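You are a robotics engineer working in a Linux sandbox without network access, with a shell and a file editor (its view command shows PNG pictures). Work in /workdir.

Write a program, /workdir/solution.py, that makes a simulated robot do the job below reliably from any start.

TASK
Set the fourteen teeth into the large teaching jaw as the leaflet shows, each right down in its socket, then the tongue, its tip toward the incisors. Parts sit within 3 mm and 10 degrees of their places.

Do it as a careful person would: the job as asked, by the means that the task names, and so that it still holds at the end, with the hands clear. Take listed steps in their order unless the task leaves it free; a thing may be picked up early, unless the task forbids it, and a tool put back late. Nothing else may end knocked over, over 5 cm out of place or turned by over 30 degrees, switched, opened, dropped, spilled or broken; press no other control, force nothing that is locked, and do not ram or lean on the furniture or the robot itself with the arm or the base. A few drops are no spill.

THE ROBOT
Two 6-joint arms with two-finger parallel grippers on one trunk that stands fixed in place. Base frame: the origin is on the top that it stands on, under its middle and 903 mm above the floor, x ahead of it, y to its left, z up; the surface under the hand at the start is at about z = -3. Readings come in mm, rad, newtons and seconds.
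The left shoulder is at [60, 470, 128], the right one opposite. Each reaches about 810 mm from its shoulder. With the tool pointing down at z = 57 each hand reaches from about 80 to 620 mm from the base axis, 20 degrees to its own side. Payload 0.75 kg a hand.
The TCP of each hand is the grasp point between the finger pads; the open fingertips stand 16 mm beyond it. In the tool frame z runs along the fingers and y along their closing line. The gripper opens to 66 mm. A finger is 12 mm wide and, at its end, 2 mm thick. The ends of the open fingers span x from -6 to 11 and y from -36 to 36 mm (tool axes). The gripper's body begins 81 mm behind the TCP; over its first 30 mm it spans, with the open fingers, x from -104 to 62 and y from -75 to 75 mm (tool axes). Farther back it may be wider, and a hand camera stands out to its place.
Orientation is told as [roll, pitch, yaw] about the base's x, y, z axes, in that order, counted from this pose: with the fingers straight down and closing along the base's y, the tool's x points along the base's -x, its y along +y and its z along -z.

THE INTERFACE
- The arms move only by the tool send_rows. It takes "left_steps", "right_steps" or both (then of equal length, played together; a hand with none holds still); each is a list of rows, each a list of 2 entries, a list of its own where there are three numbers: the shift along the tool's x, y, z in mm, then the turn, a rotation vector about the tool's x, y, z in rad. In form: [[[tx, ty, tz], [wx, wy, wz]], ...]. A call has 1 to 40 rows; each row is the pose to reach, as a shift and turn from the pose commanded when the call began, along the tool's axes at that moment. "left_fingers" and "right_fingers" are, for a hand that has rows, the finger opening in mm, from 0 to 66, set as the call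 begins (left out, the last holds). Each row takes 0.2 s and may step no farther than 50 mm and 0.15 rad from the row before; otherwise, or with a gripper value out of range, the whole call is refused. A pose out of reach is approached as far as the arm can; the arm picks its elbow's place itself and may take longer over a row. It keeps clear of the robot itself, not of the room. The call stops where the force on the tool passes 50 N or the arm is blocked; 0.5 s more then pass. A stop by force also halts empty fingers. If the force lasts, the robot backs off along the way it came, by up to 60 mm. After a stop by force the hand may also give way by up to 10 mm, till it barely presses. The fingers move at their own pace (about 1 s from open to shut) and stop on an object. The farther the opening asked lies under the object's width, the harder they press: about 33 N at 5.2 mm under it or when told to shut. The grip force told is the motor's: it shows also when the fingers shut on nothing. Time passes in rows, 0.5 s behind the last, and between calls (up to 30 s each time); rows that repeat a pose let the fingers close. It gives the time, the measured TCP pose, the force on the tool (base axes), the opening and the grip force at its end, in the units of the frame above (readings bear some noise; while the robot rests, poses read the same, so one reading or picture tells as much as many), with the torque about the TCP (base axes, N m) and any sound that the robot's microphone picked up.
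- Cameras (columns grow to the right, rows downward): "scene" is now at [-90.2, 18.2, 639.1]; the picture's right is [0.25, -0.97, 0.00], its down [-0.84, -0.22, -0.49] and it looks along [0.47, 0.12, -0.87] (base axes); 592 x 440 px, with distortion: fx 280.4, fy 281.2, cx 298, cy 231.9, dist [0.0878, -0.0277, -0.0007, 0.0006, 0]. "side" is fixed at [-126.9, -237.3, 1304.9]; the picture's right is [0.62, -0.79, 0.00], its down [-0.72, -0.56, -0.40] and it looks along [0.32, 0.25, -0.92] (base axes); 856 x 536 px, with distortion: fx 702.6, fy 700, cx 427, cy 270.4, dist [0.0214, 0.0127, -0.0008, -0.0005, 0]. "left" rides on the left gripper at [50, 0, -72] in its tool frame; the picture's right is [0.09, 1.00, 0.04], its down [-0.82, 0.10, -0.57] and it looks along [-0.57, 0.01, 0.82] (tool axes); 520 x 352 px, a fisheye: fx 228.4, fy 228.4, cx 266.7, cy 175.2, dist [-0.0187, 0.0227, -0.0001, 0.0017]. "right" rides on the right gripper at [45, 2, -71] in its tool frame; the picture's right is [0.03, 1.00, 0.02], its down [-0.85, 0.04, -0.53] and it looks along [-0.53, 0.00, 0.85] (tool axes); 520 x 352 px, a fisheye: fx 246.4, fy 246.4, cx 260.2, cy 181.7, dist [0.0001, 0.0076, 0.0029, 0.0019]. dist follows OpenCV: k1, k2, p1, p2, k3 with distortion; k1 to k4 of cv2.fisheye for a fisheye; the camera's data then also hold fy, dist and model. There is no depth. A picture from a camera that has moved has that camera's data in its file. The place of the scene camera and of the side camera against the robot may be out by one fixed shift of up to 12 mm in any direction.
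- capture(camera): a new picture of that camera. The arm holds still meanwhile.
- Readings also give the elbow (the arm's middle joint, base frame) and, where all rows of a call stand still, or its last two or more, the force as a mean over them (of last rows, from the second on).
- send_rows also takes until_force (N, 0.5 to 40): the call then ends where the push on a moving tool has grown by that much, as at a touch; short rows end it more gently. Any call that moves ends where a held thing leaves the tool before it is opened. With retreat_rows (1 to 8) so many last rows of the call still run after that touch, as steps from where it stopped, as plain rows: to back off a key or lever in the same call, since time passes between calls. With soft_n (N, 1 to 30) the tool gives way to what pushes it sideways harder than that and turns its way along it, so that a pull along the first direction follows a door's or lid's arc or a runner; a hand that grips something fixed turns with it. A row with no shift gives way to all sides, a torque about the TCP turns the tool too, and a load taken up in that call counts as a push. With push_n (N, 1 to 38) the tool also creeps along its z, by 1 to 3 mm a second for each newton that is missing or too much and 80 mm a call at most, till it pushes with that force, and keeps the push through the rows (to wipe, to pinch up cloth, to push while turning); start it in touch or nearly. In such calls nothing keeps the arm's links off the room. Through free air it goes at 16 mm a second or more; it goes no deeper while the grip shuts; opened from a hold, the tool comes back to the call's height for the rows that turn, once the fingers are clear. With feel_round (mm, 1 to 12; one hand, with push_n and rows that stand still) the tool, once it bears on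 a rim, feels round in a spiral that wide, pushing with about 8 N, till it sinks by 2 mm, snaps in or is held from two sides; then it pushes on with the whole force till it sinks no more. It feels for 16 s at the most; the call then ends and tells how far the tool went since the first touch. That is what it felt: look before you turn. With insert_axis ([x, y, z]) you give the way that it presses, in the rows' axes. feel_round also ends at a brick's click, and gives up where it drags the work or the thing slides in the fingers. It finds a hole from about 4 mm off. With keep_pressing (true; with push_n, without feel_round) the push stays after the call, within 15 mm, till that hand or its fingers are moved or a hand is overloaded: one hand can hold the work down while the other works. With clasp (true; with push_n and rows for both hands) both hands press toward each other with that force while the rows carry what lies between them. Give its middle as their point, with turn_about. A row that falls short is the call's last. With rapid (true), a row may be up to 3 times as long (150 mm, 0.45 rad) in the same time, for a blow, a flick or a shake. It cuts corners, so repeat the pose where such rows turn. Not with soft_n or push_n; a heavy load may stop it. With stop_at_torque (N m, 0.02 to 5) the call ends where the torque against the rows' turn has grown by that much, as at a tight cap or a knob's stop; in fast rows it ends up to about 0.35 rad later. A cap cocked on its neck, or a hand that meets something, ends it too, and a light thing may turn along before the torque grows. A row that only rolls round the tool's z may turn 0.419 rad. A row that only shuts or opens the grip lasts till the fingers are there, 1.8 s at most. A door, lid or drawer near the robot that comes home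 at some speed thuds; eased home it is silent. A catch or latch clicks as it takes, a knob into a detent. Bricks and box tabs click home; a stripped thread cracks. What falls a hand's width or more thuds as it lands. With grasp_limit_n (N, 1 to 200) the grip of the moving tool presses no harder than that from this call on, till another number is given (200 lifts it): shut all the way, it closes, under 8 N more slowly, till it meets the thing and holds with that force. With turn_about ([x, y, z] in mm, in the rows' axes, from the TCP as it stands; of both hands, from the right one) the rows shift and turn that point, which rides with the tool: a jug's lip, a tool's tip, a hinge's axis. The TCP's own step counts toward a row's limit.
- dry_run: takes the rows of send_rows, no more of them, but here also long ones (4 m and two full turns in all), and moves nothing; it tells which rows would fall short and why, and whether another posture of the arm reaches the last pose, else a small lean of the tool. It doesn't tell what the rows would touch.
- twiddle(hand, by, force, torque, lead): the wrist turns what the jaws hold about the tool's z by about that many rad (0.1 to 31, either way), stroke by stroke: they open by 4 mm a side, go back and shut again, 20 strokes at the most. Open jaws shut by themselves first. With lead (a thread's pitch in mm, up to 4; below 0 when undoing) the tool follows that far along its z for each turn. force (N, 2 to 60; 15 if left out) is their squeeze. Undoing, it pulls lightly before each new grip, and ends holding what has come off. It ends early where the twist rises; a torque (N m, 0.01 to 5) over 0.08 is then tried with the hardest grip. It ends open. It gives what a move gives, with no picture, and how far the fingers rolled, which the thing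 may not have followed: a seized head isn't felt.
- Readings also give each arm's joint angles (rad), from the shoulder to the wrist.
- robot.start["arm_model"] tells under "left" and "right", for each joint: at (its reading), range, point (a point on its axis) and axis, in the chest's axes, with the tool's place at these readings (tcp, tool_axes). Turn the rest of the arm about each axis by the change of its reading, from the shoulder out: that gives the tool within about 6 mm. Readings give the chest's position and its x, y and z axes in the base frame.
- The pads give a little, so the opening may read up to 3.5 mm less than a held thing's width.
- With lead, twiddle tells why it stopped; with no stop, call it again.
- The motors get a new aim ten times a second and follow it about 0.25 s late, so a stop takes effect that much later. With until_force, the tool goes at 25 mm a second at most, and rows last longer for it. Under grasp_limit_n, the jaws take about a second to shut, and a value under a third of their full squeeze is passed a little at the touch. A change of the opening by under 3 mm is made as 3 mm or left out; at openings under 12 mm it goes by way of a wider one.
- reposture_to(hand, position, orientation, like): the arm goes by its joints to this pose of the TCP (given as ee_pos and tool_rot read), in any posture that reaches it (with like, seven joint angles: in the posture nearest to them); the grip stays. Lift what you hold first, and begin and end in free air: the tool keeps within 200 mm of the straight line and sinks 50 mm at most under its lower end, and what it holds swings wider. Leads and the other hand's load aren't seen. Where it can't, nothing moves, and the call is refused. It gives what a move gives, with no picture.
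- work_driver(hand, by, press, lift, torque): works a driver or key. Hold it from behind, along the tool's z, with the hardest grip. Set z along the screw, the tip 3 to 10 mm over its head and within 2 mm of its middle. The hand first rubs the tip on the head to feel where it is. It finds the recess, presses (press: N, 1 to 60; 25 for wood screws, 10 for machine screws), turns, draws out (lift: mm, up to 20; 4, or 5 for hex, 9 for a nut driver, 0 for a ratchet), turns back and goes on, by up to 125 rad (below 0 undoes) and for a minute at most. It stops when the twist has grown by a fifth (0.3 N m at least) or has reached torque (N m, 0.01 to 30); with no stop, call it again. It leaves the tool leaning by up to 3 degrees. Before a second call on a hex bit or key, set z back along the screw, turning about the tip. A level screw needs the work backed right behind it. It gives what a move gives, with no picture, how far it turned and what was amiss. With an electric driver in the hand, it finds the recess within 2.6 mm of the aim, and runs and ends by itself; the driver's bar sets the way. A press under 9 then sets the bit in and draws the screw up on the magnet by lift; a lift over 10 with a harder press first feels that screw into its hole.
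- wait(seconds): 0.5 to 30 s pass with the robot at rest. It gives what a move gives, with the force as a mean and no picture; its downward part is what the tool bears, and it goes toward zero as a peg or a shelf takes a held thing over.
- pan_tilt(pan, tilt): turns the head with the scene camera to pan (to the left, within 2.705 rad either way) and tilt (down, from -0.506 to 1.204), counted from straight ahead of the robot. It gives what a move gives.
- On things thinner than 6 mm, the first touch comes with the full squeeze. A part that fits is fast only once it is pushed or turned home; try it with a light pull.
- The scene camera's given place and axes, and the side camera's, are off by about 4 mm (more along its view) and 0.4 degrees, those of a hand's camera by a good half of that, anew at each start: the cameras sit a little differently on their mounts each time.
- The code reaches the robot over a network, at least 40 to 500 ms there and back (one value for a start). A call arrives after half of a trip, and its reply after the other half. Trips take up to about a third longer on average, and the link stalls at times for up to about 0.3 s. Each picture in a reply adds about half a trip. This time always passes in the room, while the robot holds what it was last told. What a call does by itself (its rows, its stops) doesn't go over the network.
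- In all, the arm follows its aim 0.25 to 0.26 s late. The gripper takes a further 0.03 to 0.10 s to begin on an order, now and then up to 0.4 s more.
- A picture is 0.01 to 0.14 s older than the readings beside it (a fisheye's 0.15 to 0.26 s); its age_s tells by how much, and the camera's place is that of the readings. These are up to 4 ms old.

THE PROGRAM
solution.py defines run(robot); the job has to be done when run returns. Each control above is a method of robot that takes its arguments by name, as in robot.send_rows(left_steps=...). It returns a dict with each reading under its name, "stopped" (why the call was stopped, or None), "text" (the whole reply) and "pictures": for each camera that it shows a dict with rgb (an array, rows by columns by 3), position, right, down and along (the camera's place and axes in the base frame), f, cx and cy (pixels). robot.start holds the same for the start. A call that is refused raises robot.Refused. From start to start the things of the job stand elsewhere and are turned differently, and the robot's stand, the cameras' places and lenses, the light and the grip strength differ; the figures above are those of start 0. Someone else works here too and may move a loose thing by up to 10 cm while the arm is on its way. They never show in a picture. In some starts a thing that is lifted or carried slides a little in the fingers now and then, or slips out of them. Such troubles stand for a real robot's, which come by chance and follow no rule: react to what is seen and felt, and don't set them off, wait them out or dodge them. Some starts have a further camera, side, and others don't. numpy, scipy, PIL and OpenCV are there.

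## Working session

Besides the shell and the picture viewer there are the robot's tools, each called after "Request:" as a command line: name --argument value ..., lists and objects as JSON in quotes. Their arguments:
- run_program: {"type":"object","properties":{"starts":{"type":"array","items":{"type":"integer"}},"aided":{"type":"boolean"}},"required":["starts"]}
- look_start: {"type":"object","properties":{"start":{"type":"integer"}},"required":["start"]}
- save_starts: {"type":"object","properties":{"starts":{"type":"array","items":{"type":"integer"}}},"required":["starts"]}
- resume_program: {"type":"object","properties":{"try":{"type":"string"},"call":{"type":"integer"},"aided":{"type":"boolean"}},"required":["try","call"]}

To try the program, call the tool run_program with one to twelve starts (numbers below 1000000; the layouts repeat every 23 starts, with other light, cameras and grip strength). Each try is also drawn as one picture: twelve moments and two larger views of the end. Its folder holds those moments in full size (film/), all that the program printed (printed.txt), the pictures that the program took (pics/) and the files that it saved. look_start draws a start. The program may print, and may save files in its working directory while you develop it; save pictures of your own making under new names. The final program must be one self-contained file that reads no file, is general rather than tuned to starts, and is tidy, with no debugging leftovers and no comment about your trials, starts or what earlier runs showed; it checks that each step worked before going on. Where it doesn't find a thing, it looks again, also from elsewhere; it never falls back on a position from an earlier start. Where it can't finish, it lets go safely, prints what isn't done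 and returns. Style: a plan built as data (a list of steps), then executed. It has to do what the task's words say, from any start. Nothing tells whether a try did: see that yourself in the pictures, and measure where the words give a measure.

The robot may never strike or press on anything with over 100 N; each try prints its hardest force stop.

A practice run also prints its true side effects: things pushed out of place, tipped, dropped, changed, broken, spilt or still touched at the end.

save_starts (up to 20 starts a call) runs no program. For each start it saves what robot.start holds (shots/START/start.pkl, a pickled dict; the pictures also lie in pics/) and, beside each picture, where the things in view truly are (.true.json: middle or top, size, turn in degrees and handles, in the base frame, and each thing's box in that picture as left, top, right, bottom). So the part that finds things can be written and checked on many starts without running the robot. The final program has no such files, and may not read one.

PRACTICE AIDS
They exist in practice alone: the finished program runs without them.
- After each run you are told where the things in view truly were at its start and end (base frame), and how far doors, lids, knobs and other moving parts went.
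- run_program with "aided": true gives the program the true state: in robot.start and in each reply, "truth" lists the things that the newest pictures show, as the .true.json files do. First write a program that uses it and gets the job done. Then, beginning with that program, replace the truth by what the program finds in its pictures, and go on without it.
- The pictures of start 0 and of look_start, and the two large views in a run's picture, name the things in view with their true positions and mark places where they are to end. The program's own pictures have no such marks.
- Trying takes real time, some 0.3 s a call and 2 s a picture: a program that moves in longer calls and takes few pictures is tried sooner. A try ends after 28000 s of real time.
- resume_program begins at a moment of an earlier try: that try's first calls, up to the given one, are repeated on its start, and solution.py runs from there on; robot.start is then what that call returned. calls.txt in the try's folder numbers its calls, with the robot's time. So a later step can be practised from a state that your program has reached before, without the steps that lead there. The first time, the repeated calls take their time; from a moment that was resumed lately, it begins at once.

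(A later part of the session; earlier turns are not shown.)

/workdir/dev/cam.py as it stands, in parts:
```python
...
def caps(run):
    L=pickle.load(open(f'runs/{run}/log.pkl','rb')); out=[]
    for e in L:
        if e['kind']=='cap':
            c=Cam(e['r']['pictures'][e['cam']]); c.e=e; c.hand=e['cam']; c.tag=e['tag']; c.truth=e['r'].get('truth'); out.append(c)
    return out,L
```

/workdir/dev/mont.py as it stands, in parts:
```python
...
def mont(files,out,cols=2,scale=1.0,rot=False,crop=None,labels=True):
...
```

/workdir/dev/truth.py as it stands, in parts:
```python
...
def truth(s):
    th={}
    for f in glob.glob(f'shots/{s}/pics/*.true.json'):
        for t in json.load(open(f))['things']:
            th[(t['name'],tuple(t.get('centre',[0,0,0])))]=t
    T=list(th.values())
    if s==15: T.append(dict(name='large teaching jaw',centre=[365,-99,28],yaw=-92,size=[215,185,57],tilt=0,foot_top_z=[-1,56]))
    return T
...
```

```bash
cd /workdir; ls; ls dev runs v | head -100; cat dev/kin.py dev/exbase.py dev/ex4.py
```

```text
dev
pics
runs
shots
solution.py
start0
summ.py
v
dev:
cam.py
ex1.py
ex2.py
ex3.py
ex4.py
exbase.py
kin.py
kit0.py
mont.py
plot.py
t1.py
t2.py
t3.py
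t4.py
t5.py
t6.py
t7.py
truth.py

runs:
003_start2
004_start15
005_start15
006_start15

v:
C15.pkl
C15b.pkl
a.png
b.png
c.png
dq15.pkl
import numpy as np
from scipy.spatial.transform import Rotation as Rot
R0=np.diag([-1.,1,-1])
def rpy(r): return Rot.from_euler('xyz',r).as_matrix()@R0
def to_rpy(R): return Rot.from_matrix(R@R0).as_euler('xyz')
def Rz(a): c,s=np.cos(a),np.sin(a); return np.array([[c,-s,0],[s,c,0],[0,0,1.]])
def Ry(a): c,s=np.cos(a),np.sin(a); return np.array([[c,0,s],[0,1.,0],[-s,0,c]])
def Rx(a): c,s=np.cos(a),np.sin(a); return np.array([[1.,0,0],[0,c,-s],[0,s,c]])
L1=np.hypot(300,59.55); A1=np.arctan2(59.55,300); L2=300.; L3=199.7
SG={'left':-1,'right':1}
def shoulder(h): return np.array([60,-470.*SG[h],128])
def fk(h,q):
    s=SG[h]
    R=Rz(s*q[0])@Ry(q[1]); p=shoulder(h)+R@np.array([59.55,0,300])
    R=R@Ry(q[2]); p=p+R[:,2]*L2
    R=R@Rz(s*q[3])@Ry(q[4])@Rz(s*q[5])
    return p+R[:,2]*L3,R
def ik(h,p,R,like=None):
    s=SG[h]
    w=p-R[:,2]*L3-shoulder(h)
    a=np.arctan2(w[1],w[0]); r=np.hypot(w[0],w[1]); d=np.linalg.norm(w)
    c=(d*d-L1*L1-L2*L2)/(2*L1*L2)
    if abs(c)>1: return None
    e=np.arccos(c)
    q1=np.arctan2(r,w[2])-np.arctan2(L2*np.sin(e),L1+L2*c)-A1
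    q2=e+A1
    M=(Rz(a)@Ry(q1+q2)).T@R
    q4=np.arccos(np.clip(M[2,2],-1,1)); q3=np.arctan2(M[1,2],M[0,2]); q5=np.arctan2(M[2,1],-M[2,0])
    return np.array([s*a,q1,q2,s*q3,q4,s*q5])
def q6(r,h): q=np.array(r[h+'_joint angles']); return q[[0,1,3,4,5,6]]
import pickle, time, os, sys
np.set_printoptions(precision=1,suppress=True,linewidth=200)
LOG=[]
class Arm:
    def __init__(s,robot,name):
        s.robot=robot; s.n=name; s.last=robot.start
        s.p=np.array(robot.start[name+'_ee_pos']); s.R=rpy(robot.start[name+'_tool_rot'])
    def meas(s): return np.array(s.last[s.n+'_ee_pos']),rpy(s.last[s.n+'_tool_rot'])
    def q(s): return ik(s.n,*s.meas())
    def qc(s): return ik(s.n,s.p,s.R)
    def note(s,r,tag,t):
        s.last=r
        LOG.append(dict(kind='go',hand=s.n,p=s.p,R=s.R,r=r,tag=tag))
        mp,mR=s.meas()
        try: dq=(s.q()-s.qc())*1000
        except Exception: dq=None
        print(tag,s.n,'cmd',s.p,'err',(mp-s.p),'dq',dq,'F',r[s.n+'_contact_force'],'w',r[s.n+'_width'],r[s.n+'_grip_force'],r['stopped'],'t',r['time_s'],round(time.time()-t,1),[l for l in r['text'].split('\n') if not l.startswith(('left_','right_','time_s','chest','head','left joints','right joints','truth'))] or '')
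    def sync(s,p,R):
        t=time.time()
        r=s.robot.reposture_to(hand=s.n,position=list(map(float,p)),orientation=list(map(float,to_rpy(R))))
        s.p=np.array(p,float); s.R=R; s.note(r,'sync',t); return r
    def rows(s,poses,fingers=None,tag='',**kw):
        rows=[[list(map(float,s.R.T@(p-s.p))),list(map(float,Rot.from_matrix(s.R.T@R).as_rotvec()))] for p,R in poses]
        a={s.n+'_steps':rows}
        if fingers is not None: a[s.n+'_fingers']=fingers
        t=time.time()
        r=s.robot.send_rows(**a,**kw)
        s.p,s.R=poses[-1]
        s.note(r,tag,t)
        return r
    def go(s,p,R=None,fingers=None,step=35,rstep=0.13,hold=1,tag='',**kw):
        p=np.array(p,float); R=s.R if R is None else R
        q0=s.qc(); q1=ik(s.n,p,R)
        assert q1 is not None,(p,'unreachable')
        w=Rot.from_matrix(s.R.T@R).as_rotvec()
        if np.abs(q1-q0).max()>2.5:
            n=int(np.ceil(np.abs(q1-q0).max()/0.11))
            ps=[fk(s.n,q0+(q1-q0)*k/n) for k in range(1,n+1)]
            s.rows(ps[:n//2],fingers,tag); return s.rows(ps[n//2:]+[(p,R)]*(1+hold),fingers,tag,**kw)
        n=int(max(1,np.ceil(np.linalg.norm(p-s.p)/step),np.ceil(np.linalg.norm(w)/rstep)))
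        ps=[(s.p+(p-s.p)*k/n,s.R@Rot.from_rotvec(w*k/n).as_matrix()) for k in range(1,n+1)]+[(p,R)]*hold
        return s.rows(ps,fingers,tag,**kw)
    def goq(s,q,fingers=None,tag='',**kw):
        q0=s.qc(); n=int(np.ceil(max(np.abs(q-q0).max()/.06,1))); ps=[fk(s.n,q0+(q-q0)*k/n) for k in range(1,n+1)]; ps.append(ps[-1])
        for k in range(0,len(ps),30): r=s.rows(ps[k:k+30],fingers,tag,**kw)
        return r
    def cap(s,tag='',cam=None):
        r=s.robot.capture(camera=cam or s.n)
        LOG.append(dict(kind='cap',hand=s.n,p=s.p,R=s.R,r=r,tag=tag,cam=cam or s.n,last=s.last))
        return r
def save(robot):
    pickle.dump([dict(kind='start',r=robot.start)]+LOG,open('log.pkl','wb'))
def lookat(h,eye,target,down):
    z=np.array(target,float)-eye; z/=np.linalg.norm(z); y=np.array(down,float); y-=z*(y@z); y/=np.linalg.norm(y); x=np.cross(y,z)
    Rc=np.stack([x,y,z],1); cR=np.array([[0,1,0],[-.83,0,-.56],[-.56,0,.83]]).T; R=Rot.from_matrix(Rc@cR.T).as_matrix()
    return np.array(eye)-R@[50,0,-72],R
def run(robot):
    a=Arm(robot,'right'); b=Arm(robot,'left')
    try:
        a.sync([330,-300,230],rpy([0,0,0])); b.sync([330,330,260],rpy([0,0,0]))
        a.go([180,-200,200])
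        for w in (66,50,40,30,20,10,0,66):
            a.go(a.p,fingers=w,hold=6); a.cap('own')
        b.go([180,200,200])
        for w in (66,50,40,30,20,10,0,66):
            b.go(b.p,fingers=w,hold=6); b.cap('own')
        b.go([250,330,300])
        R=rpy([np.radians(55),0,0]); q=ik('right',np.array([190,110,190.]),R); print(q)
        a.goq(q)
        p,R=lookat('left',np.array([255,215,385.]),[230,110,170],[-1,0,0]); qb=ik('left',p,R); print(qb)
        b.goq(qb)
        for w,rng in ((66,np.arange(-170,171,20)),(24,np.arange(170,-171,-30))):
            for t in rng:
                q[5]=np.radians(t); a.goq(q.copy(),fingers=w); b.last=a.last; b.cap('turn')
    finally:
        save(robot)
```

```bash
cd /workdir; cat dev/cam.py dev/kit0.py dev/truth.py dev/mont.py
```

```text
import numpy as np, cv2, pickle
from scipy.spatial.transform import Rotation as Rot
class Cam:
    def __init__(s,pic):
        s.rgb=pic['rgb']; s.p=np.array(pic['position'],float)
        s.R=Rot.from_matrix(np.array([pic['right'],pic['down'],pic['along']]).T).as_matrix()
        s.f=np.array([pic['f'],pic.get('fy',pic['f'])]); s.c=np.array([pic['cx'],pic['cy']]); s.k=np.array(pic['dist'],float); s.fish=pic['model']=='fisheye'
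        s.p0=s.p.copy(); s.R0=s.R.copy()
    def pc(s,X):
        k=s.k
        if s.fish:
            r=np.hypot(X[...,0],X[...,1])+1e-9; t=np.arctan2(r,X[...,2]); t2=t*t
            g=t*(1+t2*(k[0]+t2*(k[1]+t2*(k[2]+t2*k[3]))))/r
            return X[...,:2]*g[...,None]*s.f+s.c
        x=X[...,0]/X[...,2]; y=X[...,1]/X[...,2]; r=x*x+y*y; g=1+r*(k[0]+r*(k[1]+r*k[4]))
        return np.stack([x*g+2*k[2]*x*y+k[3]*(r+2*x*x),y*g+k[2]*(r+2*y*y)+2*k[3]*x*y],-1)*s.f+s.c
    def proj(s,P): return s.pc((np.asarray(P,float)-s.p)@s.R)
    def rayc(s,uv):
        m=(np.asarray(uv,float)-s.c)/s.f; k=s.k
        if s.fish:
            d=np.hypot(m[...,0],m[...,1])+1e-9; t=d.copy()
            for _ in range(8):
                t2=t*t; t=t-(t*(1+t2*(k[0]+t2*(k[1]+t2*(k[2]+t2*k[3]))))-d)/(1+t2*(3*k[0]+t2*(5*k[1]+t2*(7*k[2]+t2*9*k[3]))))
            return np.concatenate([m*(np.sin(t)/d)[...,None],np.cos(t)[...,None]],-1)
        x=m.copy()
        for _ in range(12):
            X=np.concatenate([x,np.ones_like(x[...,:1])],-1); x=x-((s.pc(X)-s.c)/s.f-m)
        X=np.concatenate([x,np.ones_like(x[...,:1])],-1); return X/np.linalg.norm(X,axis=-1,keepdims=True)
    def ray(s,uv): return s.rayc(uv)@s.R.T
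    def onz(s,uv,z):
        d=s.ray(uv); return s.p+d*((z-s.p[2])/d[...,2])[...,None]
    def sample(s,P,interp=cv2.INTER_CUBIC):
        uv=s.proj(P).astype(np.float32); return cv2.remap(s.rgb,uv[...,0],uv[...,1],interp)
def caps(run):
    L=pickle.load(open(f'runs/{run}/log.pkl','rb')); out=[]
    for e in L:
        if e['kind']=='cap':
            c=Cam(e['r']['pictures'][e['cam']]); c.e=e; c.hand=e['cam']; c.tag=e['tag']; c.truth=e['r'].get('truth'); out.append(c)
    return out,L
import numpy as np, cv2
from scipy.spatial.transform import Rotation as Rot
from kin import Rz
P0=dict(
 mat=[292.,-136,117,8], 
 hx=[170.5,250.5], hyl=[-102,-39.5,23,85], hyr=[-101.5,-46,9.5], ht=[210,86],
 hs=[24,24,26,25,27,28,35,33,52,26], hh=[16.,16],
 base=[111,96,111,0,84,-62,42,-96,14], jaw=[0.,0,0],
 sock=[[9,-57,.1,7,7],[27,-52,.4,7,7],[43,-41,.75,8,8],[58,-24,1.0,8.5,9],[68,-4,1.2,8.5,9],[77,24,1.33,12,11.5],[83,58,1.45,12,11.5]], sz=[55.,0,3],
 post=[40,13,25,38],
 footo=[[0,-77],[20,-74],[40,-66],[58,-53],[74,-34],[86,-12],[96,16],[102,46],[105,74]],
 footi=[[0,-38],[11,-36],[22,-31],[32,-22],[41,-10],[49,6],[55,28],[60,52],[62,76]],
)
def flat(P): return np.concatenate([np.ravel(np.array(P[k],float)) for k in P0])
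def unflat(x):
    P={}; i=0
    for k in P0:
        a=np.array(P0[k],float); P[k]=x[i:i+a.size].reshape(a.shape); i+=a.size
    return P
def holders(P):
    H=[]; hs=np.reshape(P['hs'],(5,2))
    for x,ys,ks in ((-P['hx'][0],P['hyl'],(0,3,2,3)),(-P['hx'][1],P['hyl'],(2,1,0,3)),(P['hx'][0],P['hyr'],(1,0,3)),(P['hx'][1],P['hyr'],(2,0,2))):
        for y,k in zip(ys,ks): H.append((x,y,*hs[k],P['hh'][0]))
    H.append((*P['ht'],*hs[4],P['hh'][1]))
    return H
def rect(x,y,w,d): return np.array([[x-w/2,y-d/2],[x+w/2,y-d/2],[x+w/2,y+d/2],[x-w/2,y+d/2]])
UP=np.array([0,0,1.])
def prism(poly,z0,z1,ns,kind,skip=0.0,vert=True,bottom=True):
    out=[]; n=len(poly)
    N=[]
    for i in range(n):
        d=poly[(i+1)%n]-poly[i]; N.append(np.array([d[1],-d[0],0])/np.hypot(*d))
    for i in range(n):
        a,b=poly[i],poly[(i+1)%n]; T=np.array([-N[i][1],N[i][0],0]); m=ns[i%len(ns)]
        for t in skip+(1-2*skip)*(np.arange(m)+.5)/m:
            q=a+(b-a)*t
            out.append([*q,z1,*T,*N[i],*UP,kind])
            if bottom: out.append([*q,z0,*T,*N[i],*-UP,kind])
        if vert: out.append([*a,(z0+z1)/2,*UP,*N[i],*N[i-1],kind])
    return out
def basepoly(P):
    b=np.reshape(P['base'][:8],(4,2)); return np.vstack([b[::-1],b*[-1,1]])
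def sockets(P):
    S=np.array(P['sock'],float); return np.vstack([(S*[-1,1,-1,1,1])[::-1],S])
def curve(pts,m):
    from scipy.interpolate import CubicSpline
    pts=np.array(pts,float); pts[0,0]=0
    a=np.vstack([(pts[1:]*[-1,1])[::-1],pts]); cs=CubicSpline(np.arange(len(a)),a); t=np.linspace(0.15,len(a)-1.15,m)
    d=cs(t,1); return cs(t),d/np.linalg.norm(d,axis=1,keepdims=True)
def edges(P):
    E=[]
    m=P['mat']; E+=prism(np.array([[-m[0],m[1]],[m[0],m[1]],[m[0],m[2]],[-m[0],m[2]]]),-m[3],0,(50,22),0,0.06,False)
    for x,y,w,d,h in holders(P): E+=prism(rect(x,y,w,d),0,h,(3,),1,0.1)
    n0=len(E)
    E+=prism(basepoly(P),0,P['base'][8],(6,7,10,22,10,7,6,9),2,0.05,False)
    for pts,sg in ((P['footo'],1),(P['footi'],-1)):
        c,d=curve(pts,48)
        for q,t in zip(c,d): E.append([*q,P['base'][8],*t,0,sg*t[1],-sg*t[0],0.12,*-UP,3])
    E+=prism(rect(0,P['post'][0],2*P['post'][1],2*P['post'][2]),P['base'][8],P['post'][3],(3,6),3,0.1)
    e=P['sz'][2]
    for x,y,a,w,d in sockets(P):
        R=Rz(a)
        for t in (np.arange(12)+.5)*np.pi/6:
            c,s=np.cos(t),np.sin(t); r=(abs(c)**e+abs(s)**e)**(-1/e)
            q=R@[w*r*c,d*r*s,0]+[x,y,P['sz'][0]+P['sz'][1]*np.cos(2*t)]
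            n=R@[np.sign(c)*abs(c)**(e-1)/w,np.sign(s)*abs(s)**(e-1)/d,0]; n/=np.linalg.norm(n)
            E.append([*q,-n[1],n[0],0,*(UP+.1*n),*(-UP+.1*n),4])
    E=np.array(E); R=Rz(P['jaw'][2]/100)
    for k in range(0,12,3): E[n0:,k:k+3]=E[n0:,k:k+3]@R.T
    E[n0:,:2]+=P['jaw'][:2]
    return E
W=np.array([[-.33,-.33,-.33],[0,.5,.5],[.6,.4,0],[1,-1,0],[-1,0,0.]])
def hmap(P):
    H=np.full((400,800),-8,np.float32)
    def fill(poly,z):
        m=np.zeros(H.shape,np.uint8); cv2.fillPoly(m,[np.round((np.array(poly)+[400,200])*16).astype(np.int32)],1,shift=4); H[m>0]=np.maximum(H[m>0],z)
    m=P['mat']; fill(rect(0,(m[1]+m[2])/2,2*m[0],m[2]-m[1]),0)
    for x,y,w,d,h in holders(P): fill(rect(x,y,w,d),h)
    fill(basepoly(P),P['base'][8]); fill(rect(0,P['post'][0],2*P['post'][1],2*P['post'][2]),P['post'][3])
    o=curve(P['footo'],40)[0]; i=curve(P['footi'],40)[0]
    for t,z in ((0,25),(.06,40),(.15,P['sz'][0]-2)): fill(np.vstack([o+(i-o)*t,(i+(o-i)*t)[::-1]]),z)
    return cv2.erode(H,np.ones((3,3)))
def visible(H,X,eye):
    d=eye-X; d/=np.linalg.norm(d,axis=1,keepdims=True)
    t=np.arange(3,130,3.); Q=X[:,None]+d[:,None]*t[:,None]
    ix=np.clip(np.round(Q[...,0]+400).astype(int),0,799); iy=np.clip(np.round(Q[...,1]+200).astype(int),0,399)
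    return ~(H[iy,ix]>Q[...,2]+.5).any(1)
def select(c,E,H,mask):
    X=E[:,:3]; v=c.p-X; v/=np.linalg.norm(v,axis=1,keepdims=True)
    a=(v*E[:,6:9]).sum(1); b=(v*E[:,9:12]).sum(1)
    ok=(a*b<0)&(np.maximum(a,b)>.08)&(-v@c.R[:,2]>0.2)
    i=np.nonzero(ok)[0]; uv=c.proj(X[i]); h,w=mask.shape
    ok=(uv[:,0]>3)&(uv[:,0]<w-4)&(uv[:,1]>3)&(uv[:,1]<h-4); i=i[ok]; uv=uv[ok]
    ok=mask[np.round(uv[:,1]).astype(int),np.round(uv[:,0]).astype(int)]; i=i[ok]; uv=uv[ok]
    ok=visible(H,X[i],c.p); i=i[ok]; uv=uv[ok]
    t=c.proj(X[i]+E[i,3:6]*.5)-uv; n=np.stack([t[:,1],-t[:,0]],1); n/=np.linalg.norm(n,axis=1,keepdims=True)+1e-9
    o=c.proj(X[i]+(E[i,6:9]+E[i,9:12])*.5)-uv; n*=np.where((o*n).sum(1)<0,-1,1)[:,None]
    return i,uv,n
def search(img,uv,n,w,reach):
    st=0.5; s=np.arange(-reach-1,reach+1.01,st); t=np.stack([-n[:,1],n[:,0]],1)
    prof=0
    for k in(-1,0,1):
        Q=((uv+t*k)[:,None]+n[:,None]*s[:,None]).astype(np.float32)
        prof=prof+(cv2.remap(img,Q[...,0],Q[...,1],cv2.INTER_LINEAR,borderMode=cv2.BORDER_REPLICATE)*w[:,None]).sum(-1)/3
    g=prof[:,:-2]-prof[:,2:]; g=(g[:,:-2]+2*g[:,1:-1]+g[:,2:])/4; s=s[2:-2]
    k=np.argmax(np.where((g[:,1:-1]>=g[:,:-2])&(g[:,1:-1]>=g[:,2:]),g[:,1:-1],0)*np.exp(-.5*(s[1:-1]/reach)**2),1)+1; r=np.arange(len(k))
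    a,b,c=g[r,k-1],g[r,k],g[r,k+1]
    d=s[k]+st*np.clip((a-c)/(2*(a-2*b+c)-1e-9),-1,1)
    return d,np.where((b>=a)&(b>=c),b,0)
def move(c,x):
    c.p=c.p+c.R@x[:3]; c.R=c.R@Rot.from_rotvec(x[3:]/200).as_matrix()
def jac(c,X,n):
    Y=(X-c.p)@c.R; u=c.pc(Y); G=np.stack([((c.pc(Y+np.eye(3)[k]*.01)-u)*n).sum(1)*100 for k in range(3)],1)
    return np.hstack([-G,-np.cross(Y,G)/200]),G@c.R.T
def prep(c):
    c.img=np.log(cv2.GaussianBlur(c.rgb.astype(np.float32),(0,0),.6)+40)
def refine(c,E,H,mask,reaches=(8,5,3,2,2)):
    for reach in reaches:
        i,uv,n=select(c,E,H,mask); d,g=search(c.img,uv,n,W[E[i,12].astype(int)],reach)
        J,_=jac(c,E[i,:3],n); w0=np.clip((g-.015)/.04,0,1); x=np.zeros(6)
        for it in range(6):
            w=w0/(1+((d-J@x)/(reach*(.5 if it<2 else .2)))**2); x=np.linalg.solve(J.T@(J*w[:,None])+np.eye(6)*.003,J.T@(w*d))
        move(c,x)
    r=d-J@x; c.fit=(i,uv+n*d[:,None],n,w0); return (w0*(abs(r)<.7)).sum(),len(i),np.sqrt((w*r*r).sum()/w.sum())
def coarse(c,E,H,mask,span=8,step=1.):
    i,uv,n=select(c,E,H,mask); k=E[i,12].astype(int)
    im=cv2.GaussianBlur(c.img,(0,0),1.6); G=np.stack([cv2.Sobel(im,-1,1,0),cv2.Sobel(im,-1,0,1)],-1)/8
    G=np.einsum('hwcd,kc->khwd',G,W); G/=np.linalg.norm(G,axis=-1,keepdims=True)+.02; G*=mask[None,:,:,None]
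    J=np.stack([jac(c,E[i,:3],np.tile(e,(len(i),1)))[0] for e in np.eye(2)],1)
    a=np.radians(np.arange(-span,span+.01,step))*200
    X=np.stack(np.meshgrid([-8,0,8],a,a,a[::2]),-1).reshape(-1,4); X=np.hstack([np.zeros((len(X),2)),X])
    U=np.round(uv[None]+np.einsum('nij,hj->hni',J,X)).astype(int); h,w=mask.shape
    v=-(G[k[None],np.clip(U[...,1],0,h-1),np.clip(U[...,0],0,w-1)]*n).sum(-1); sc=(v*abs(v)).sum(1)
    move(c,X[np.argmax(sc)])
def draw(c,E,H,mask,z=2):
    im=cv2.resize(c.rgb[...,::-1],None,fx=z,fy=z,interpolation=cv2.INTER_CUBIC); i,uv,n=select(c,E,H,mask)
    for u in uv: cv2.circle(im,tuple(np.round(((u+.5)*z-.5)*16).astype(int)),16,(0,255,255),-1,cv2.LINE_AA,4)
    return im
import json,glob,pickle,numpy as np
def truth(s):
    th={}
    for f in glob.glob(f'shots/{s}/pics/*.true.json'):
        for t in json.load(open(f))['things']:
            th[(t['name'],tuple(t.get('centre',[0,0,0])))]=t
    T=list(th.values())
    if s==15: T.append(dict(name='large teaching jaw',centre=[365,-99,28],yaw=-92,size=[215,185,57],tilt=0,foot_top_z=[-1,56]))
    return T
def start(s): return pickle.load(open(f'shots/{s}/start.pkl','rb'))
import cv2,numpy as np,sys
def mont(files,out,cols=2,scale=1.0,rot=False,crop=None,labels=True):
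    ims=[]
    for f in files:
        im=cv2.imread(f) if isinstance(f,str) else f
        if crop: im=im[crop[1]:crop[3],crop[0]:crop[2]]
        if rot: im=im[::-1,::-1]
        im=cv2.resize(im,None,fx=scale,fy=scale,interpolation=cv2.INTER_CUBIC)
        if labels and isinstance(f,str): cv2.putText(im,f.split('/')[-1][:-4],(3,14),0,0.5,(0,255,255),1)
        ims.append(im)
    h=max(i.shape[0] for i in ims); w=max(i.shape[1] for i in ims)
    ims=[cv2.copyMakeBorder(i,0,h-i.shape[0],0,w-i.shape[1],0) for i in ims]
    while len(ims)%cols: ims.append(ims[0]*0)
    cv2.imwrite(out,np.vstack([np.hstack(ims[i:i+cols]) for i in range(0,len(ims),cols)]))
if __name__=='__main__':
    mont(sys.argv[4:],sys.argv[1],int(sys.argv[2]),float(sys.argv[3]))
```

View /workdir/start0/pics/000_scene.png

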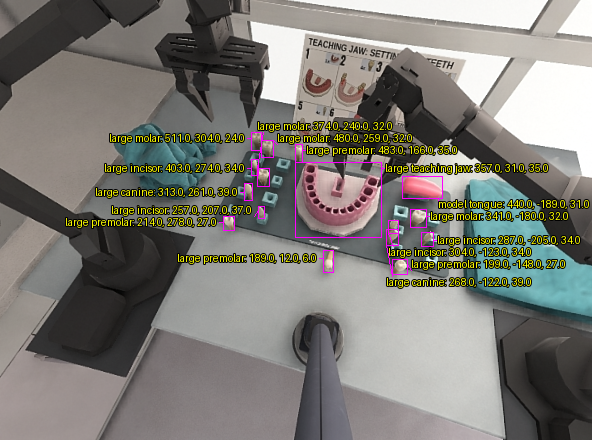

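View /workdir/start0/pics/000_right.png

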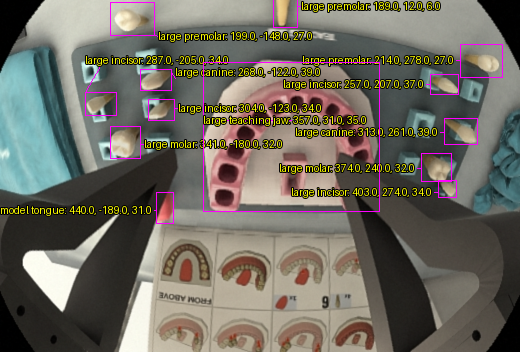

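```bash
cd /workdir; cat dev/t6.py dev/t7.py; python3 -c "
import sys; sys.path.insert(0,'dev')
from truth import *
for t in truth(0): print(t)
"
```

```text
import sys; sys.path.insert(0,'dev')
from cam import *; from mont import mont; from kit0 import *
np.set_printoptions(precision=2,suppress=True,linewidth=200)
C,M=pickle.load(open('v/C15.pkl','rb'))
for c in C: prep(c)
x0=flat(P0); x=x0.copy(); names=[k for k in P0 for _ in np.ravel(P0[k])]
pri=np.full(len(x),.01); pri[names.index('hx')+1]=1e5; pri[names.index('jaw')+1]=1e5; pri[names.index('base')+1]=0.01
for k in('footo','footi'):
    for j in range(9):
        pri[names.index(k)+2*j+(0 if j<4 else 1)]=1e3
for it,reach in enumerate([10,10,8,8,6,6,5,4,3,3,2,2,2,2]):
    P=unflat(x); E=edges(P); H=hmap(P)
    D=np.stack([(edges(unflat(x+np.eye(len(x))[k]*1e-3))[:,:3]-E[:,:3])*1e3 for k in range(len(x))],-1)
    obs=[]
    for c in C:
        i,uv,n=select(c,E,H,M[c.hand]); d,g=search(c.img,uv,n,W[E[i,12].astype(int)],reach)
        J,G=jac(c,E[i,:3],n); obs.append((J,np.einsum('nk,nkp->np',G,D[i]),d,np.clip((g-.015)/.04,0,1),E[i,12]))
    dx=np.zeros(len(x)); ys=[np.zeros(6) for c in C]
    for sub in range(5):
        A=np.diag(pri).copy(); b=pri*(x0-x); st=[]
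        k=names.index('base'); v=np.zeros(len(x)); v[k+1]=v[k+7]=1; A+=1e5*np.outer(v,v); b-=1e5*v*(v@x)
        for (J,K,d,w0,_),y in zip(obs,ys):
            w=w0/(1+((d-J@y-K@dx)/(reach*(.6 if sub<2 else .25)))**2)
            U=np.linalg.inv(J.T@(J*w[:,None])+np.eye(6)*.01); V=J.T@(K*w[:,None]); e=J.T@(w*d)
            A+=K.T@(K*w[:,None])-V.T@U@V; b+=K.T@(w*d)-V.T@U@e; st.append((U,V,e))
        dx=np.linalg.solve(A,b); ys=[U@(e-V@dx) for U,V,e in st]
    x=x+dx
    for c,y in zip(C,ys): move(c,y)
    r=np.concatenate([d-J@y-K@dx for (J,K,d,w0,_),y in zip(obs,ys)]); kk=np.concatenate([o[4] for o in obs])
    print(it,reach,np.array([np.median(abs(r[kk==k])) for k in range(5)]),np.array([np.mean(abs(r[kk==k])<.7) for k in range(5)]))
    if it in(5,8):
        P=unflat(x); E=edges(P); H=hmap(P)
        for c in C: coarse(c,E,H,M[c.hand],2,.5); refine(c,E,H,M[c.hand],(6,4,3))
P=unflat(x)
for k in P: print(k,P[k].round(2).tolist())
E=edges(P); H=hmap(P)
print([(k,round(q[0]/q[1],2)) for k,q in enumerate(refine(c,E,H,M[c.hand],(2,)) for c in C) if q[0]/q[1]<.65])
mont([draw(C[k],E,H,M[C[k].hand],1.8) for k in (5,12,73,77)],'v/a.png',2)
for c in C: del c.img
pickle.dump((C,M,P),open('v/C15b.pkl','wb'))
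import sys; sys.path.insert(0,'dev')
from cam import *; from kin import *; from kit0 import *
from scipy.optimize import least_squares
np.set_printoptions(precision=2,suppress=True,linewidth=200)
C,M,P=pickle.load(open('v/C15b.pkl','rb'))
E=edges(P); H=hmap(P)
def frames(h,q):
    s=SG[h]; o=shoulder(h); R=Rz(s*q[0]); F=[(o,R[:,2]*s),(o,R[:,1])]
    R=R@Ry(q[1]); e=o+R@np.array([59.55,0,300]); F.append((e,R[:,1])); R=R@Ry(q[2]); w=e+R[:,2]*L2; F.append((w,R[:,2]*s)); R=R@Rz(s*q[3]); F.append((w,R[:,1])); R=R@Ry(q[4]); F.append((w,R[:,2]*s)); R=R@Rz(s*q[5])
    return F,R,e,w,o
def grav(h,q):
    F,R,e,w,o=frames(h,q); ms=[(1,.8,(o+e)/2),(2,.8,(e+w)/2),(5,1.,w+R@[-8,0,80])]
    return np.array([sum(m*np.cross(c-F[j][0],[0,0,-9.8])@F[j][1]/1000 for k,m,c in ms if j<=k) for j in range(6)])
prev={}
for c in C:
    r=c.e['last']; h=c.hand; p=np.array(r[h+'_ee_pos']); R=rpy(r[h+'_tool_rot']); c.q=ik(h,p,R); c.qc=ik(h,c.e['p'],c.e['R'])
    c.cp=R.T@(c.p0-p); c.cR=R.T@c.R0; c.g=grav(h,c.q)
    prep(c); q=refine(c,E,H,M[h],(2,)); i,uv,n,w=c.fit; J,_=jac(c,E[i,:3],n); c.info=J.T@(J*w[:,None]); c.L=np.linalg.cholesky(np.linalg.inv(np.linalg.inv(c.info)*1+np.eye(6)*.3**2)).T
    del c.img
for h in M:
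    cs=[c for c in C if c.hand==h]; print(h,np.mean([c.cp for c in cs],0),np.std([c.cp for c in cs],0))
def pred(x,c,mode):
    k=0 if c.hand=='left' else 1; y=x[5+k*30:35+k*30]
    q=c.q+y[:6]/100
    if 'g' in mode: q=q+y[12:18]*c.g/100
    if 'b' in mode: q=q+y[18:24]*np.tanh(c.g/np.array([1,.1,.1,.02,.02,.01]))/100
    if 's' in mode: q=q+y[24:30]*(c.q-[.7,.2,1.5,0,1.4,0])/100
    p,R=fk(c.hand,q); p=p+R@(c.cp+y[6:9]); R=R@c.cR@Rot.from_rotvec(y[9:12]/100).as_matrix()
    Rk=Rz(x[3]/100); return (p-x[:3])@Rk/(x[4]/100),Rk.T@R
def err(x,c,mode):
    p,R=pred(x,c,mode); return np.r_[(c.p-p)@R,Rot.from_matrix(R.T@c.R).as_rotvec()*200]
x0=np.r_[365,-99,-1,np.radians(-92)*100,96.5,np.zeros(60)]
pw=np.r_[np.zeros(5),np.tile(np.r_[[.1]*6,[.3]*3,[2]*3,[.05]*18],2)]
if __name__=='__main__':
  for mode in ('gbs','gb','g',''):
    f=lambda x:np.r_[np.concatenate([c.L@err(x,c,mode) for c in C]),pw*(x-x0)]
    x=x0.copy()
    for it in range(4):
        r=f(x); J=np.stack([(f(x+np.eye(len(x))[k]*1e-3)-r)*1e3 for k in range(len(x))],1); w=1/(1+(r/3)**2) if it>1 else r*0+1
        x=x-np.linalg.solve(J.T@(J*w[:,None]),J.T@(w*r))
    cost=np.log(1+(f(x)/3)**2).sum()*9; e=np.array([err(x,c,mode) for c in C])
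    print(mode,cost,x[:3],np.degrees(x[3]/100),x[4],'\n',x[5:35].reshape(5,6),'\n',x[35:].reshape(5,6),'\n rms',e.std(0),'tcp',np.std(e[:,:3]+np.cross(e[:,3:]/200,[0,0,100]),0))
  for c in C:
    Rk=Rz(x[3]/100); k=0 if c.hand=='left' else 1; y=x[5+k*30:35+k*30]
    R=Rk@c.R@Rot.from_rotvec(y[9:12]/100).as_matrix().T@c.cR.T; p=Rk@c.p*x[4]/100+x[:3]-R@(c.cp+y[6:9])
    c.dq=ik(c.hand,p,R)-c.q
  pickle.dump([(c.hand,c.q,c.qc,c.g,c.dq) for c in C],open('v/dq15.pkl','wb'))
{'name': 'large incisor', 'centre': [257.0, 207.0, 37.0], 'size': [17.0, 14.0, 58.0], 'yaw': -117.0, 'tilt': 0, 'foot_top_z': [8.0, 66.0], 'box': [263, 66, 275, 77]}
{'name': 'large incisor', 'centre': [304.0, -123.0, 34.0], 'size': [17.0, 14.0, 58.0], 'yaw': -83.0, 'tilt': 0, 'foot_top_z': [5.0, 63.0], 'box': [97, 89, 118, 101]}
{'name': 'large canine', 'centre': [313.0, 261.0, 39.0], 'size': [20.0, 17.0, 69.0], 'yaw': 149.0, 'tilt': 0, 'foot_top_z': [5.0, 74.0], 'box': [292, 101, 305, 118]}
{'name': 'large premolar', 'centre': [199.0, -148.0, 27.0], 'size': [21.0, 23.0, 59.0], 'yaw': 130.0, 'tilt': 0, 'foot_top_z': [-3.0, 57.0], 'box': [82, 34, 110, 55]}
{'name': 'large premolar', 'centre': [483.0, 166.0, 35.0], 'size': [21.0, 23.0, 59.0], 'yaw': 102.0, 'tilt': 0, 'foot_top_z': [5.0, 64.0], 'box': [232, 175, 244, 197]}
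{'name': 'large molar', 'centre': [341.0, -180.0, 32.0], 'size': [32.0, 30.0, 53.0], 'yaw': -16.0, 'tilt': 0, 'foot_top_z': [5.0, 58.0], 'box': [84, 104, 103, 118]}
{'name': 'large molar', 'centre': [511.0, 304.0, 24.0], 'size': [32.0, 30.0, 53.0], 'yaw': -179.0, 'tilt': 0, 'foot_top_z': [-3.0, 51.0], 'box': [297, 191, 312, 212]}
{'name': 'large incisor', 'centre': [287.0, -205.0, 34.0], 'size': [17.0, 14.0, 58.0], 'yaw': -163.0, 'tilt': 0, 'foot_top_z': [5.0, 63.0], 'box': [71, 82, 92, 96]}
{'name': 'large incisor', 'centre': [403.0, 274.0, 34.0], 'size': [17.0, 14.0, 58.0], 'yaw': -15.0, 'tilt': 0, 'foot_top_z': [5.0, 63.0], 'box': [294, 148, 303, 166]}
{'name': 'large canine', 'centre': [268.0, -122.0, 39.0], 'size': [20.0, 17.0, 69.0], 'yaw': 102.0, 'tilt': 0, 'foot_top_z': [5.0, 74.0], 'box': [91, 71, 117, 86]}
{'name': 'large premolar', 'centre': [214.0, 278.0, 27.0], 'size': [21.0, 23.0, 59.0], 'yaw': -169.0, 'tilt': 0, 'foot_top_z': [-3.0, 57.0], 'box': [310, 43, 328, 58]}
{'name': 'large premolar', 'centre': [189.0, 12.0, 6.0], 'size': [21.0, 23.0, 59.0], 'yaw': 89.0, 'tilt': 81, 'foot_top_z': [-10.0, 23.0], 'box': [154, 13, 176, 48]}
{'name': 'large molar', 'centre': [480.0, 259.0, 32.0], 'size': [32.0, 30.0, 53.0], 'yaw': -2.0, 'tilt': 0, 'foot_top_z': [5.0, 58.0], 'box': [278, 179, 293, 201]}
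{'name': 'large molar', 'centre': [374.0, 240.0, 32.0], 'size': [32.0, 30.0, 53.0], 'yaw': 84.0, 'tilt': 0, 'foot_top_z': [5.0, 58.0], 'box': [273, 130, 292, 151]}
{'name': 'model tongue', 'centre': [440.0, -189.0, 31.0], 'size': [101.0, 54.0, 46.0], 'yaw': -91.0, 'tilt': 0, 'foot_top_z': [8.0, 54.0], 'box': [85, 138, 116, 158]}
{'name': 'large teaching jaw', 'centre': [357.0, 31.0, 35.0], 'size': [226.0, 195.0, 61.0], 'yaw': -91.0, 'tilt': 0, 'foot_top_z': [5.0, 65.0], 'box': [123, 58, 235, 168]}
```

```bash
cd /workdir; sed -i 's/\[255,215,385.\]/[255,235,400.]/' dev/ex4.py; cat dev/kin.py dev/exbase.py dev/ex4.py > solution.py
```

```text
(no output)
```

Request:
run_program --starts '[15]'

```text
start 15: the program ran to its end; ended at 160 s after 102 calls; force stops 0; side effects: none; picture: runs/008_start15/film.png
truly, at the start (base frame, mm): large incisor middle [271.0, 68.0, 31.0], turned 40.0 degrees; large incisor middle [316.0, -263.0, 30.0], turned 171.0 degrees; large canine middle [337.0, 164.0, 32.0], turned -177.0 degrees; large premolar middle [398.0, -394.0, 20.0], turned -82.0 degrees; large premolar middle [498.0, 116.0, 20.0], turned -73.0 degrees; large molar middle [325.0, -302.0, 25.0], turned 174.0 degrees; large molar middle [209.0, -72.0, 17.0], turned 69.0 degrees; large incisor middle [299.0, -363.0, 27.0], turned 178.0 degrees; large incisor middle [381.0, 125.0, 27.0], turned -73.0 degrees; large canine middle [263.0, -262.0, 35.0], turned 131.0 degrees; large premolar middle [216.0, 97.0, 20.0], turned 148.0 degrees; large premolar middle [202.0, -234.0, -1.0], turned -26.0 degrees; large molar middle [452.0, 63.0, 30.0], turned 108.0 degrees; large molar middle [316.0, 111.0, 25.0], turned 157.0 degrees; model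 tongue middle [470.0, -357.0, 21.0], turned 78.0 degrees; rumpled scrub top middle [365.0, 383.0, 35.0], its own corners (two of the hem, then the upper outer ends) [[371.0, 289.0, -5.0], [346.0, 394.0, -7.0], [492.0, 299.0, 4.0], [303.0, 315.0, -7.0]], the middle of its top edge [400.0, 492.0, -4.0], 12% lying open
truly, at the end (base frame, mm): large incisor middle [271.0, 68.0, 31.0], turned 40.0 degrees; large incisor middle [316.0, -263.0, 30.0], turned 171.0 degrees; large canine middle [337.0, 164.0, 32.0], turned -177.0 degrees; large premolar middle [398.0, -394.0, 20.0], turned -82.0 degrees; large premolar middle [498.0, 116.0, 20.0], turned -73.0 degrees; large molar middle [325.0, -302.0, 25.0], turned 174.0 degrees; large molar middle [209.0, -72.0, 17.0], turned 69.0 degrees; large incisor middle [299.0, -363.0, 27.0], turned 178.0 degrees; large incisor middle [381.0, 125.0, 27.0], turned -73.0 degrees; large canine middle [263.0, -262.0, 35.0], turned 131.0 degrees; large premolar middle [216.0, 97.0, 20.0], turned 148.0 degrees; large premolar middle [202.0, -234.0, -1.0], turned -26.0 degrees; large molar middle [452.0, 63.0, 30.0], turned 108.0 degrees; large molar middle [316.0, 111.0, 25.0], turned 157.0 degrees; model tongue middle [470.0, -357.0, 21.0], turned 78.0 degrees; large teaching jaw middle [365.0, -99.0, 28.0], turned -92.0 degrees
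 109.2 1.3 
 right cmd [190. 110. 190.] err [ -0.3  -2.6 -12. ] dq [ -2.6  10.1  13.2   7.7   5.1 -17.3] F [-0.8, -3.4, 0.2] w 65.9 0.1 None t 111.6 1.3 
 right cmd [190. 110. 190.] err [  1.2  -2.4 -11.6] dq [ -3.9  10.3  13.1   6.2   0.4 -11. ] F [1.0, -0.5, 0.2] w 65.9 0.1 None t 114.0 1.4 
 right cmd [190. 110. 190.] err [  1.   -2.5 -12.2] dq [-3.4 11.  12.4  0.6  2.3 -8.1] F [-0.7, -3.6, 0.0] w 65.9 0.1 None t 116.5 1.4 
 right cmd [190. 110. 190.] err [  0.2  -2.6 -12.1] dq [-2.  10.1 13.1 -1.3  2.7 -7.4] F [-1.0, -3.7, -0.4] w 65.9 0.0 None t 119.0 1.3 
 right cmd [190. 110. 190.] err [ -0.3  -2.5 -12. ] dq [ -3.4  10.7  12.6  12.4   6.6 -25.5] F [-0.7, -3.7, -0.3] w 65.9 0.1 None t 121.4 1.4 
 right cmd [190. 110. 190.] err [  1.1  -2.6 -11.9] dq [-3.4 10.  13.7  2.3  0.2 -5.2] F [-0.3, -2.6, 0.3] w 65.9 0.0 None t 123.9 1.4 
 right cmd [190. 110. 190.] err [  1.6  -2.4 -11.7] dq [-3.7 10.8 11.6 -2.4  1.  -1.9] F [0.2, -0.9, -0.2] w 24.4 0.0 None t 125.9 1.0 
 right cmd [190. 110. 190.] err [  0.7  -2.5 -11.8] dq [-3.3 10.3 12.8  4.   2.5 -4. ] F [-1.0, -1.1, -0.1] w 24.4 0.1 None t 129.0 1.8 
 right cmd [190. 110. 190.] err [  1.5  -2.8 -12.5] dq [ -2.5  10.8  11.8 -16.2   1.9  15.3] F [-0.6, -1.9, 1.0] w 24.4 0.1 None t 132.0 1.8 
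 right cmd [190. 110. 190.] err [  1.2  -2.4 -12. ] dq [-3.  11.  11.7 -4.   1.4  3.1] F [0.4, -1.1, -0.2] w 24.4 0.0 None t 135.1 2.0 
 right cmd [190. 110. 190.] err [  0.1  -3.4 -13.4] dq [-3.3 11.1 12.  -7.  11.3  6.2] F [-1.1, -4.4, -0.4] w 24.4 0.1 None t 138.2 1.8 
 right cmd [190. 110. 190.] err [  0.1  -2.7 -12.1] dq [-2.3 10.  13.1  0.1  4.   0.1] F [-0.3, -1.0, 0.2] w 24.4 0.1 None t 141.2 1.8 
 right cmd [190. 110. 190.] err [ -0.3  -3.1 -13. ] dq [-2.8 10.7 13.   0.1  8.7  8.7] F [-0.8, -3.5, -0.3] w 24.4 0.1 None t 144.3 1.8 
 right cmd [190. 110. 190.] err [  0.   -2.5 -12. ] dq [-2.8 10.  14.9 12.   1.2 -9.5] F [-0.7, 0.3, 1.4] w 24.4 0.0 None t 147.3 1.8 
 right cmd [190. 110. 190.] err [  1.4  -2.3 -11.7] dq [-2.8 10.3 13.3 -0.8 -2.6  3.8] F [-0.2, -0.5, -0.2] w 24.4 0.1 None t 150.4 1.9 
 right cmd [190. 110. 190.] err [  1.1  -2.7 -12.4] dq [ -2.4  10.8  11.9 -11.4   2.5  13.7] F [-1.0, -4.1, 1.3] w 24.4 0.1 None t 153.4 1.7 
 right cmd [190. 110. 190.] err [  0.2  -2.7 -11.7] dq [ -3.8   9.6  13.8  12.2   4.4 -12.7] F [0.8, -1.3, 1.1] w 24.4 0.2 None t 156.5 1.6 
 right cmd [190. 110. 190.] err [  1.2  -2.9 -12.7] dq [-3.1 10.8 12.6 -8.3  3.2  6.5] F [-0.7, -3.5, -0.5] w 24.4 0.0 None t 159.6 1.6
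```

```bash
cd /workdir; ls runs; python3 -c "
import sys; sys.path.insert(0,'dev')
from cam import *; from mont import mont
C,L=caps('008_start15')
print(len(C))
mont([c.rgb[...,::-1].copy() for c in C[16:34:2]],'v/a.png',3,1.0)
mont([c.rgb[...,::-1].copy() for c in C[0:16:2]+C[6:7]],'v/b.png',3,1.0)
"
```

```text
003_start2
004_start15
005_start15
006_start15
008_start15
46
```

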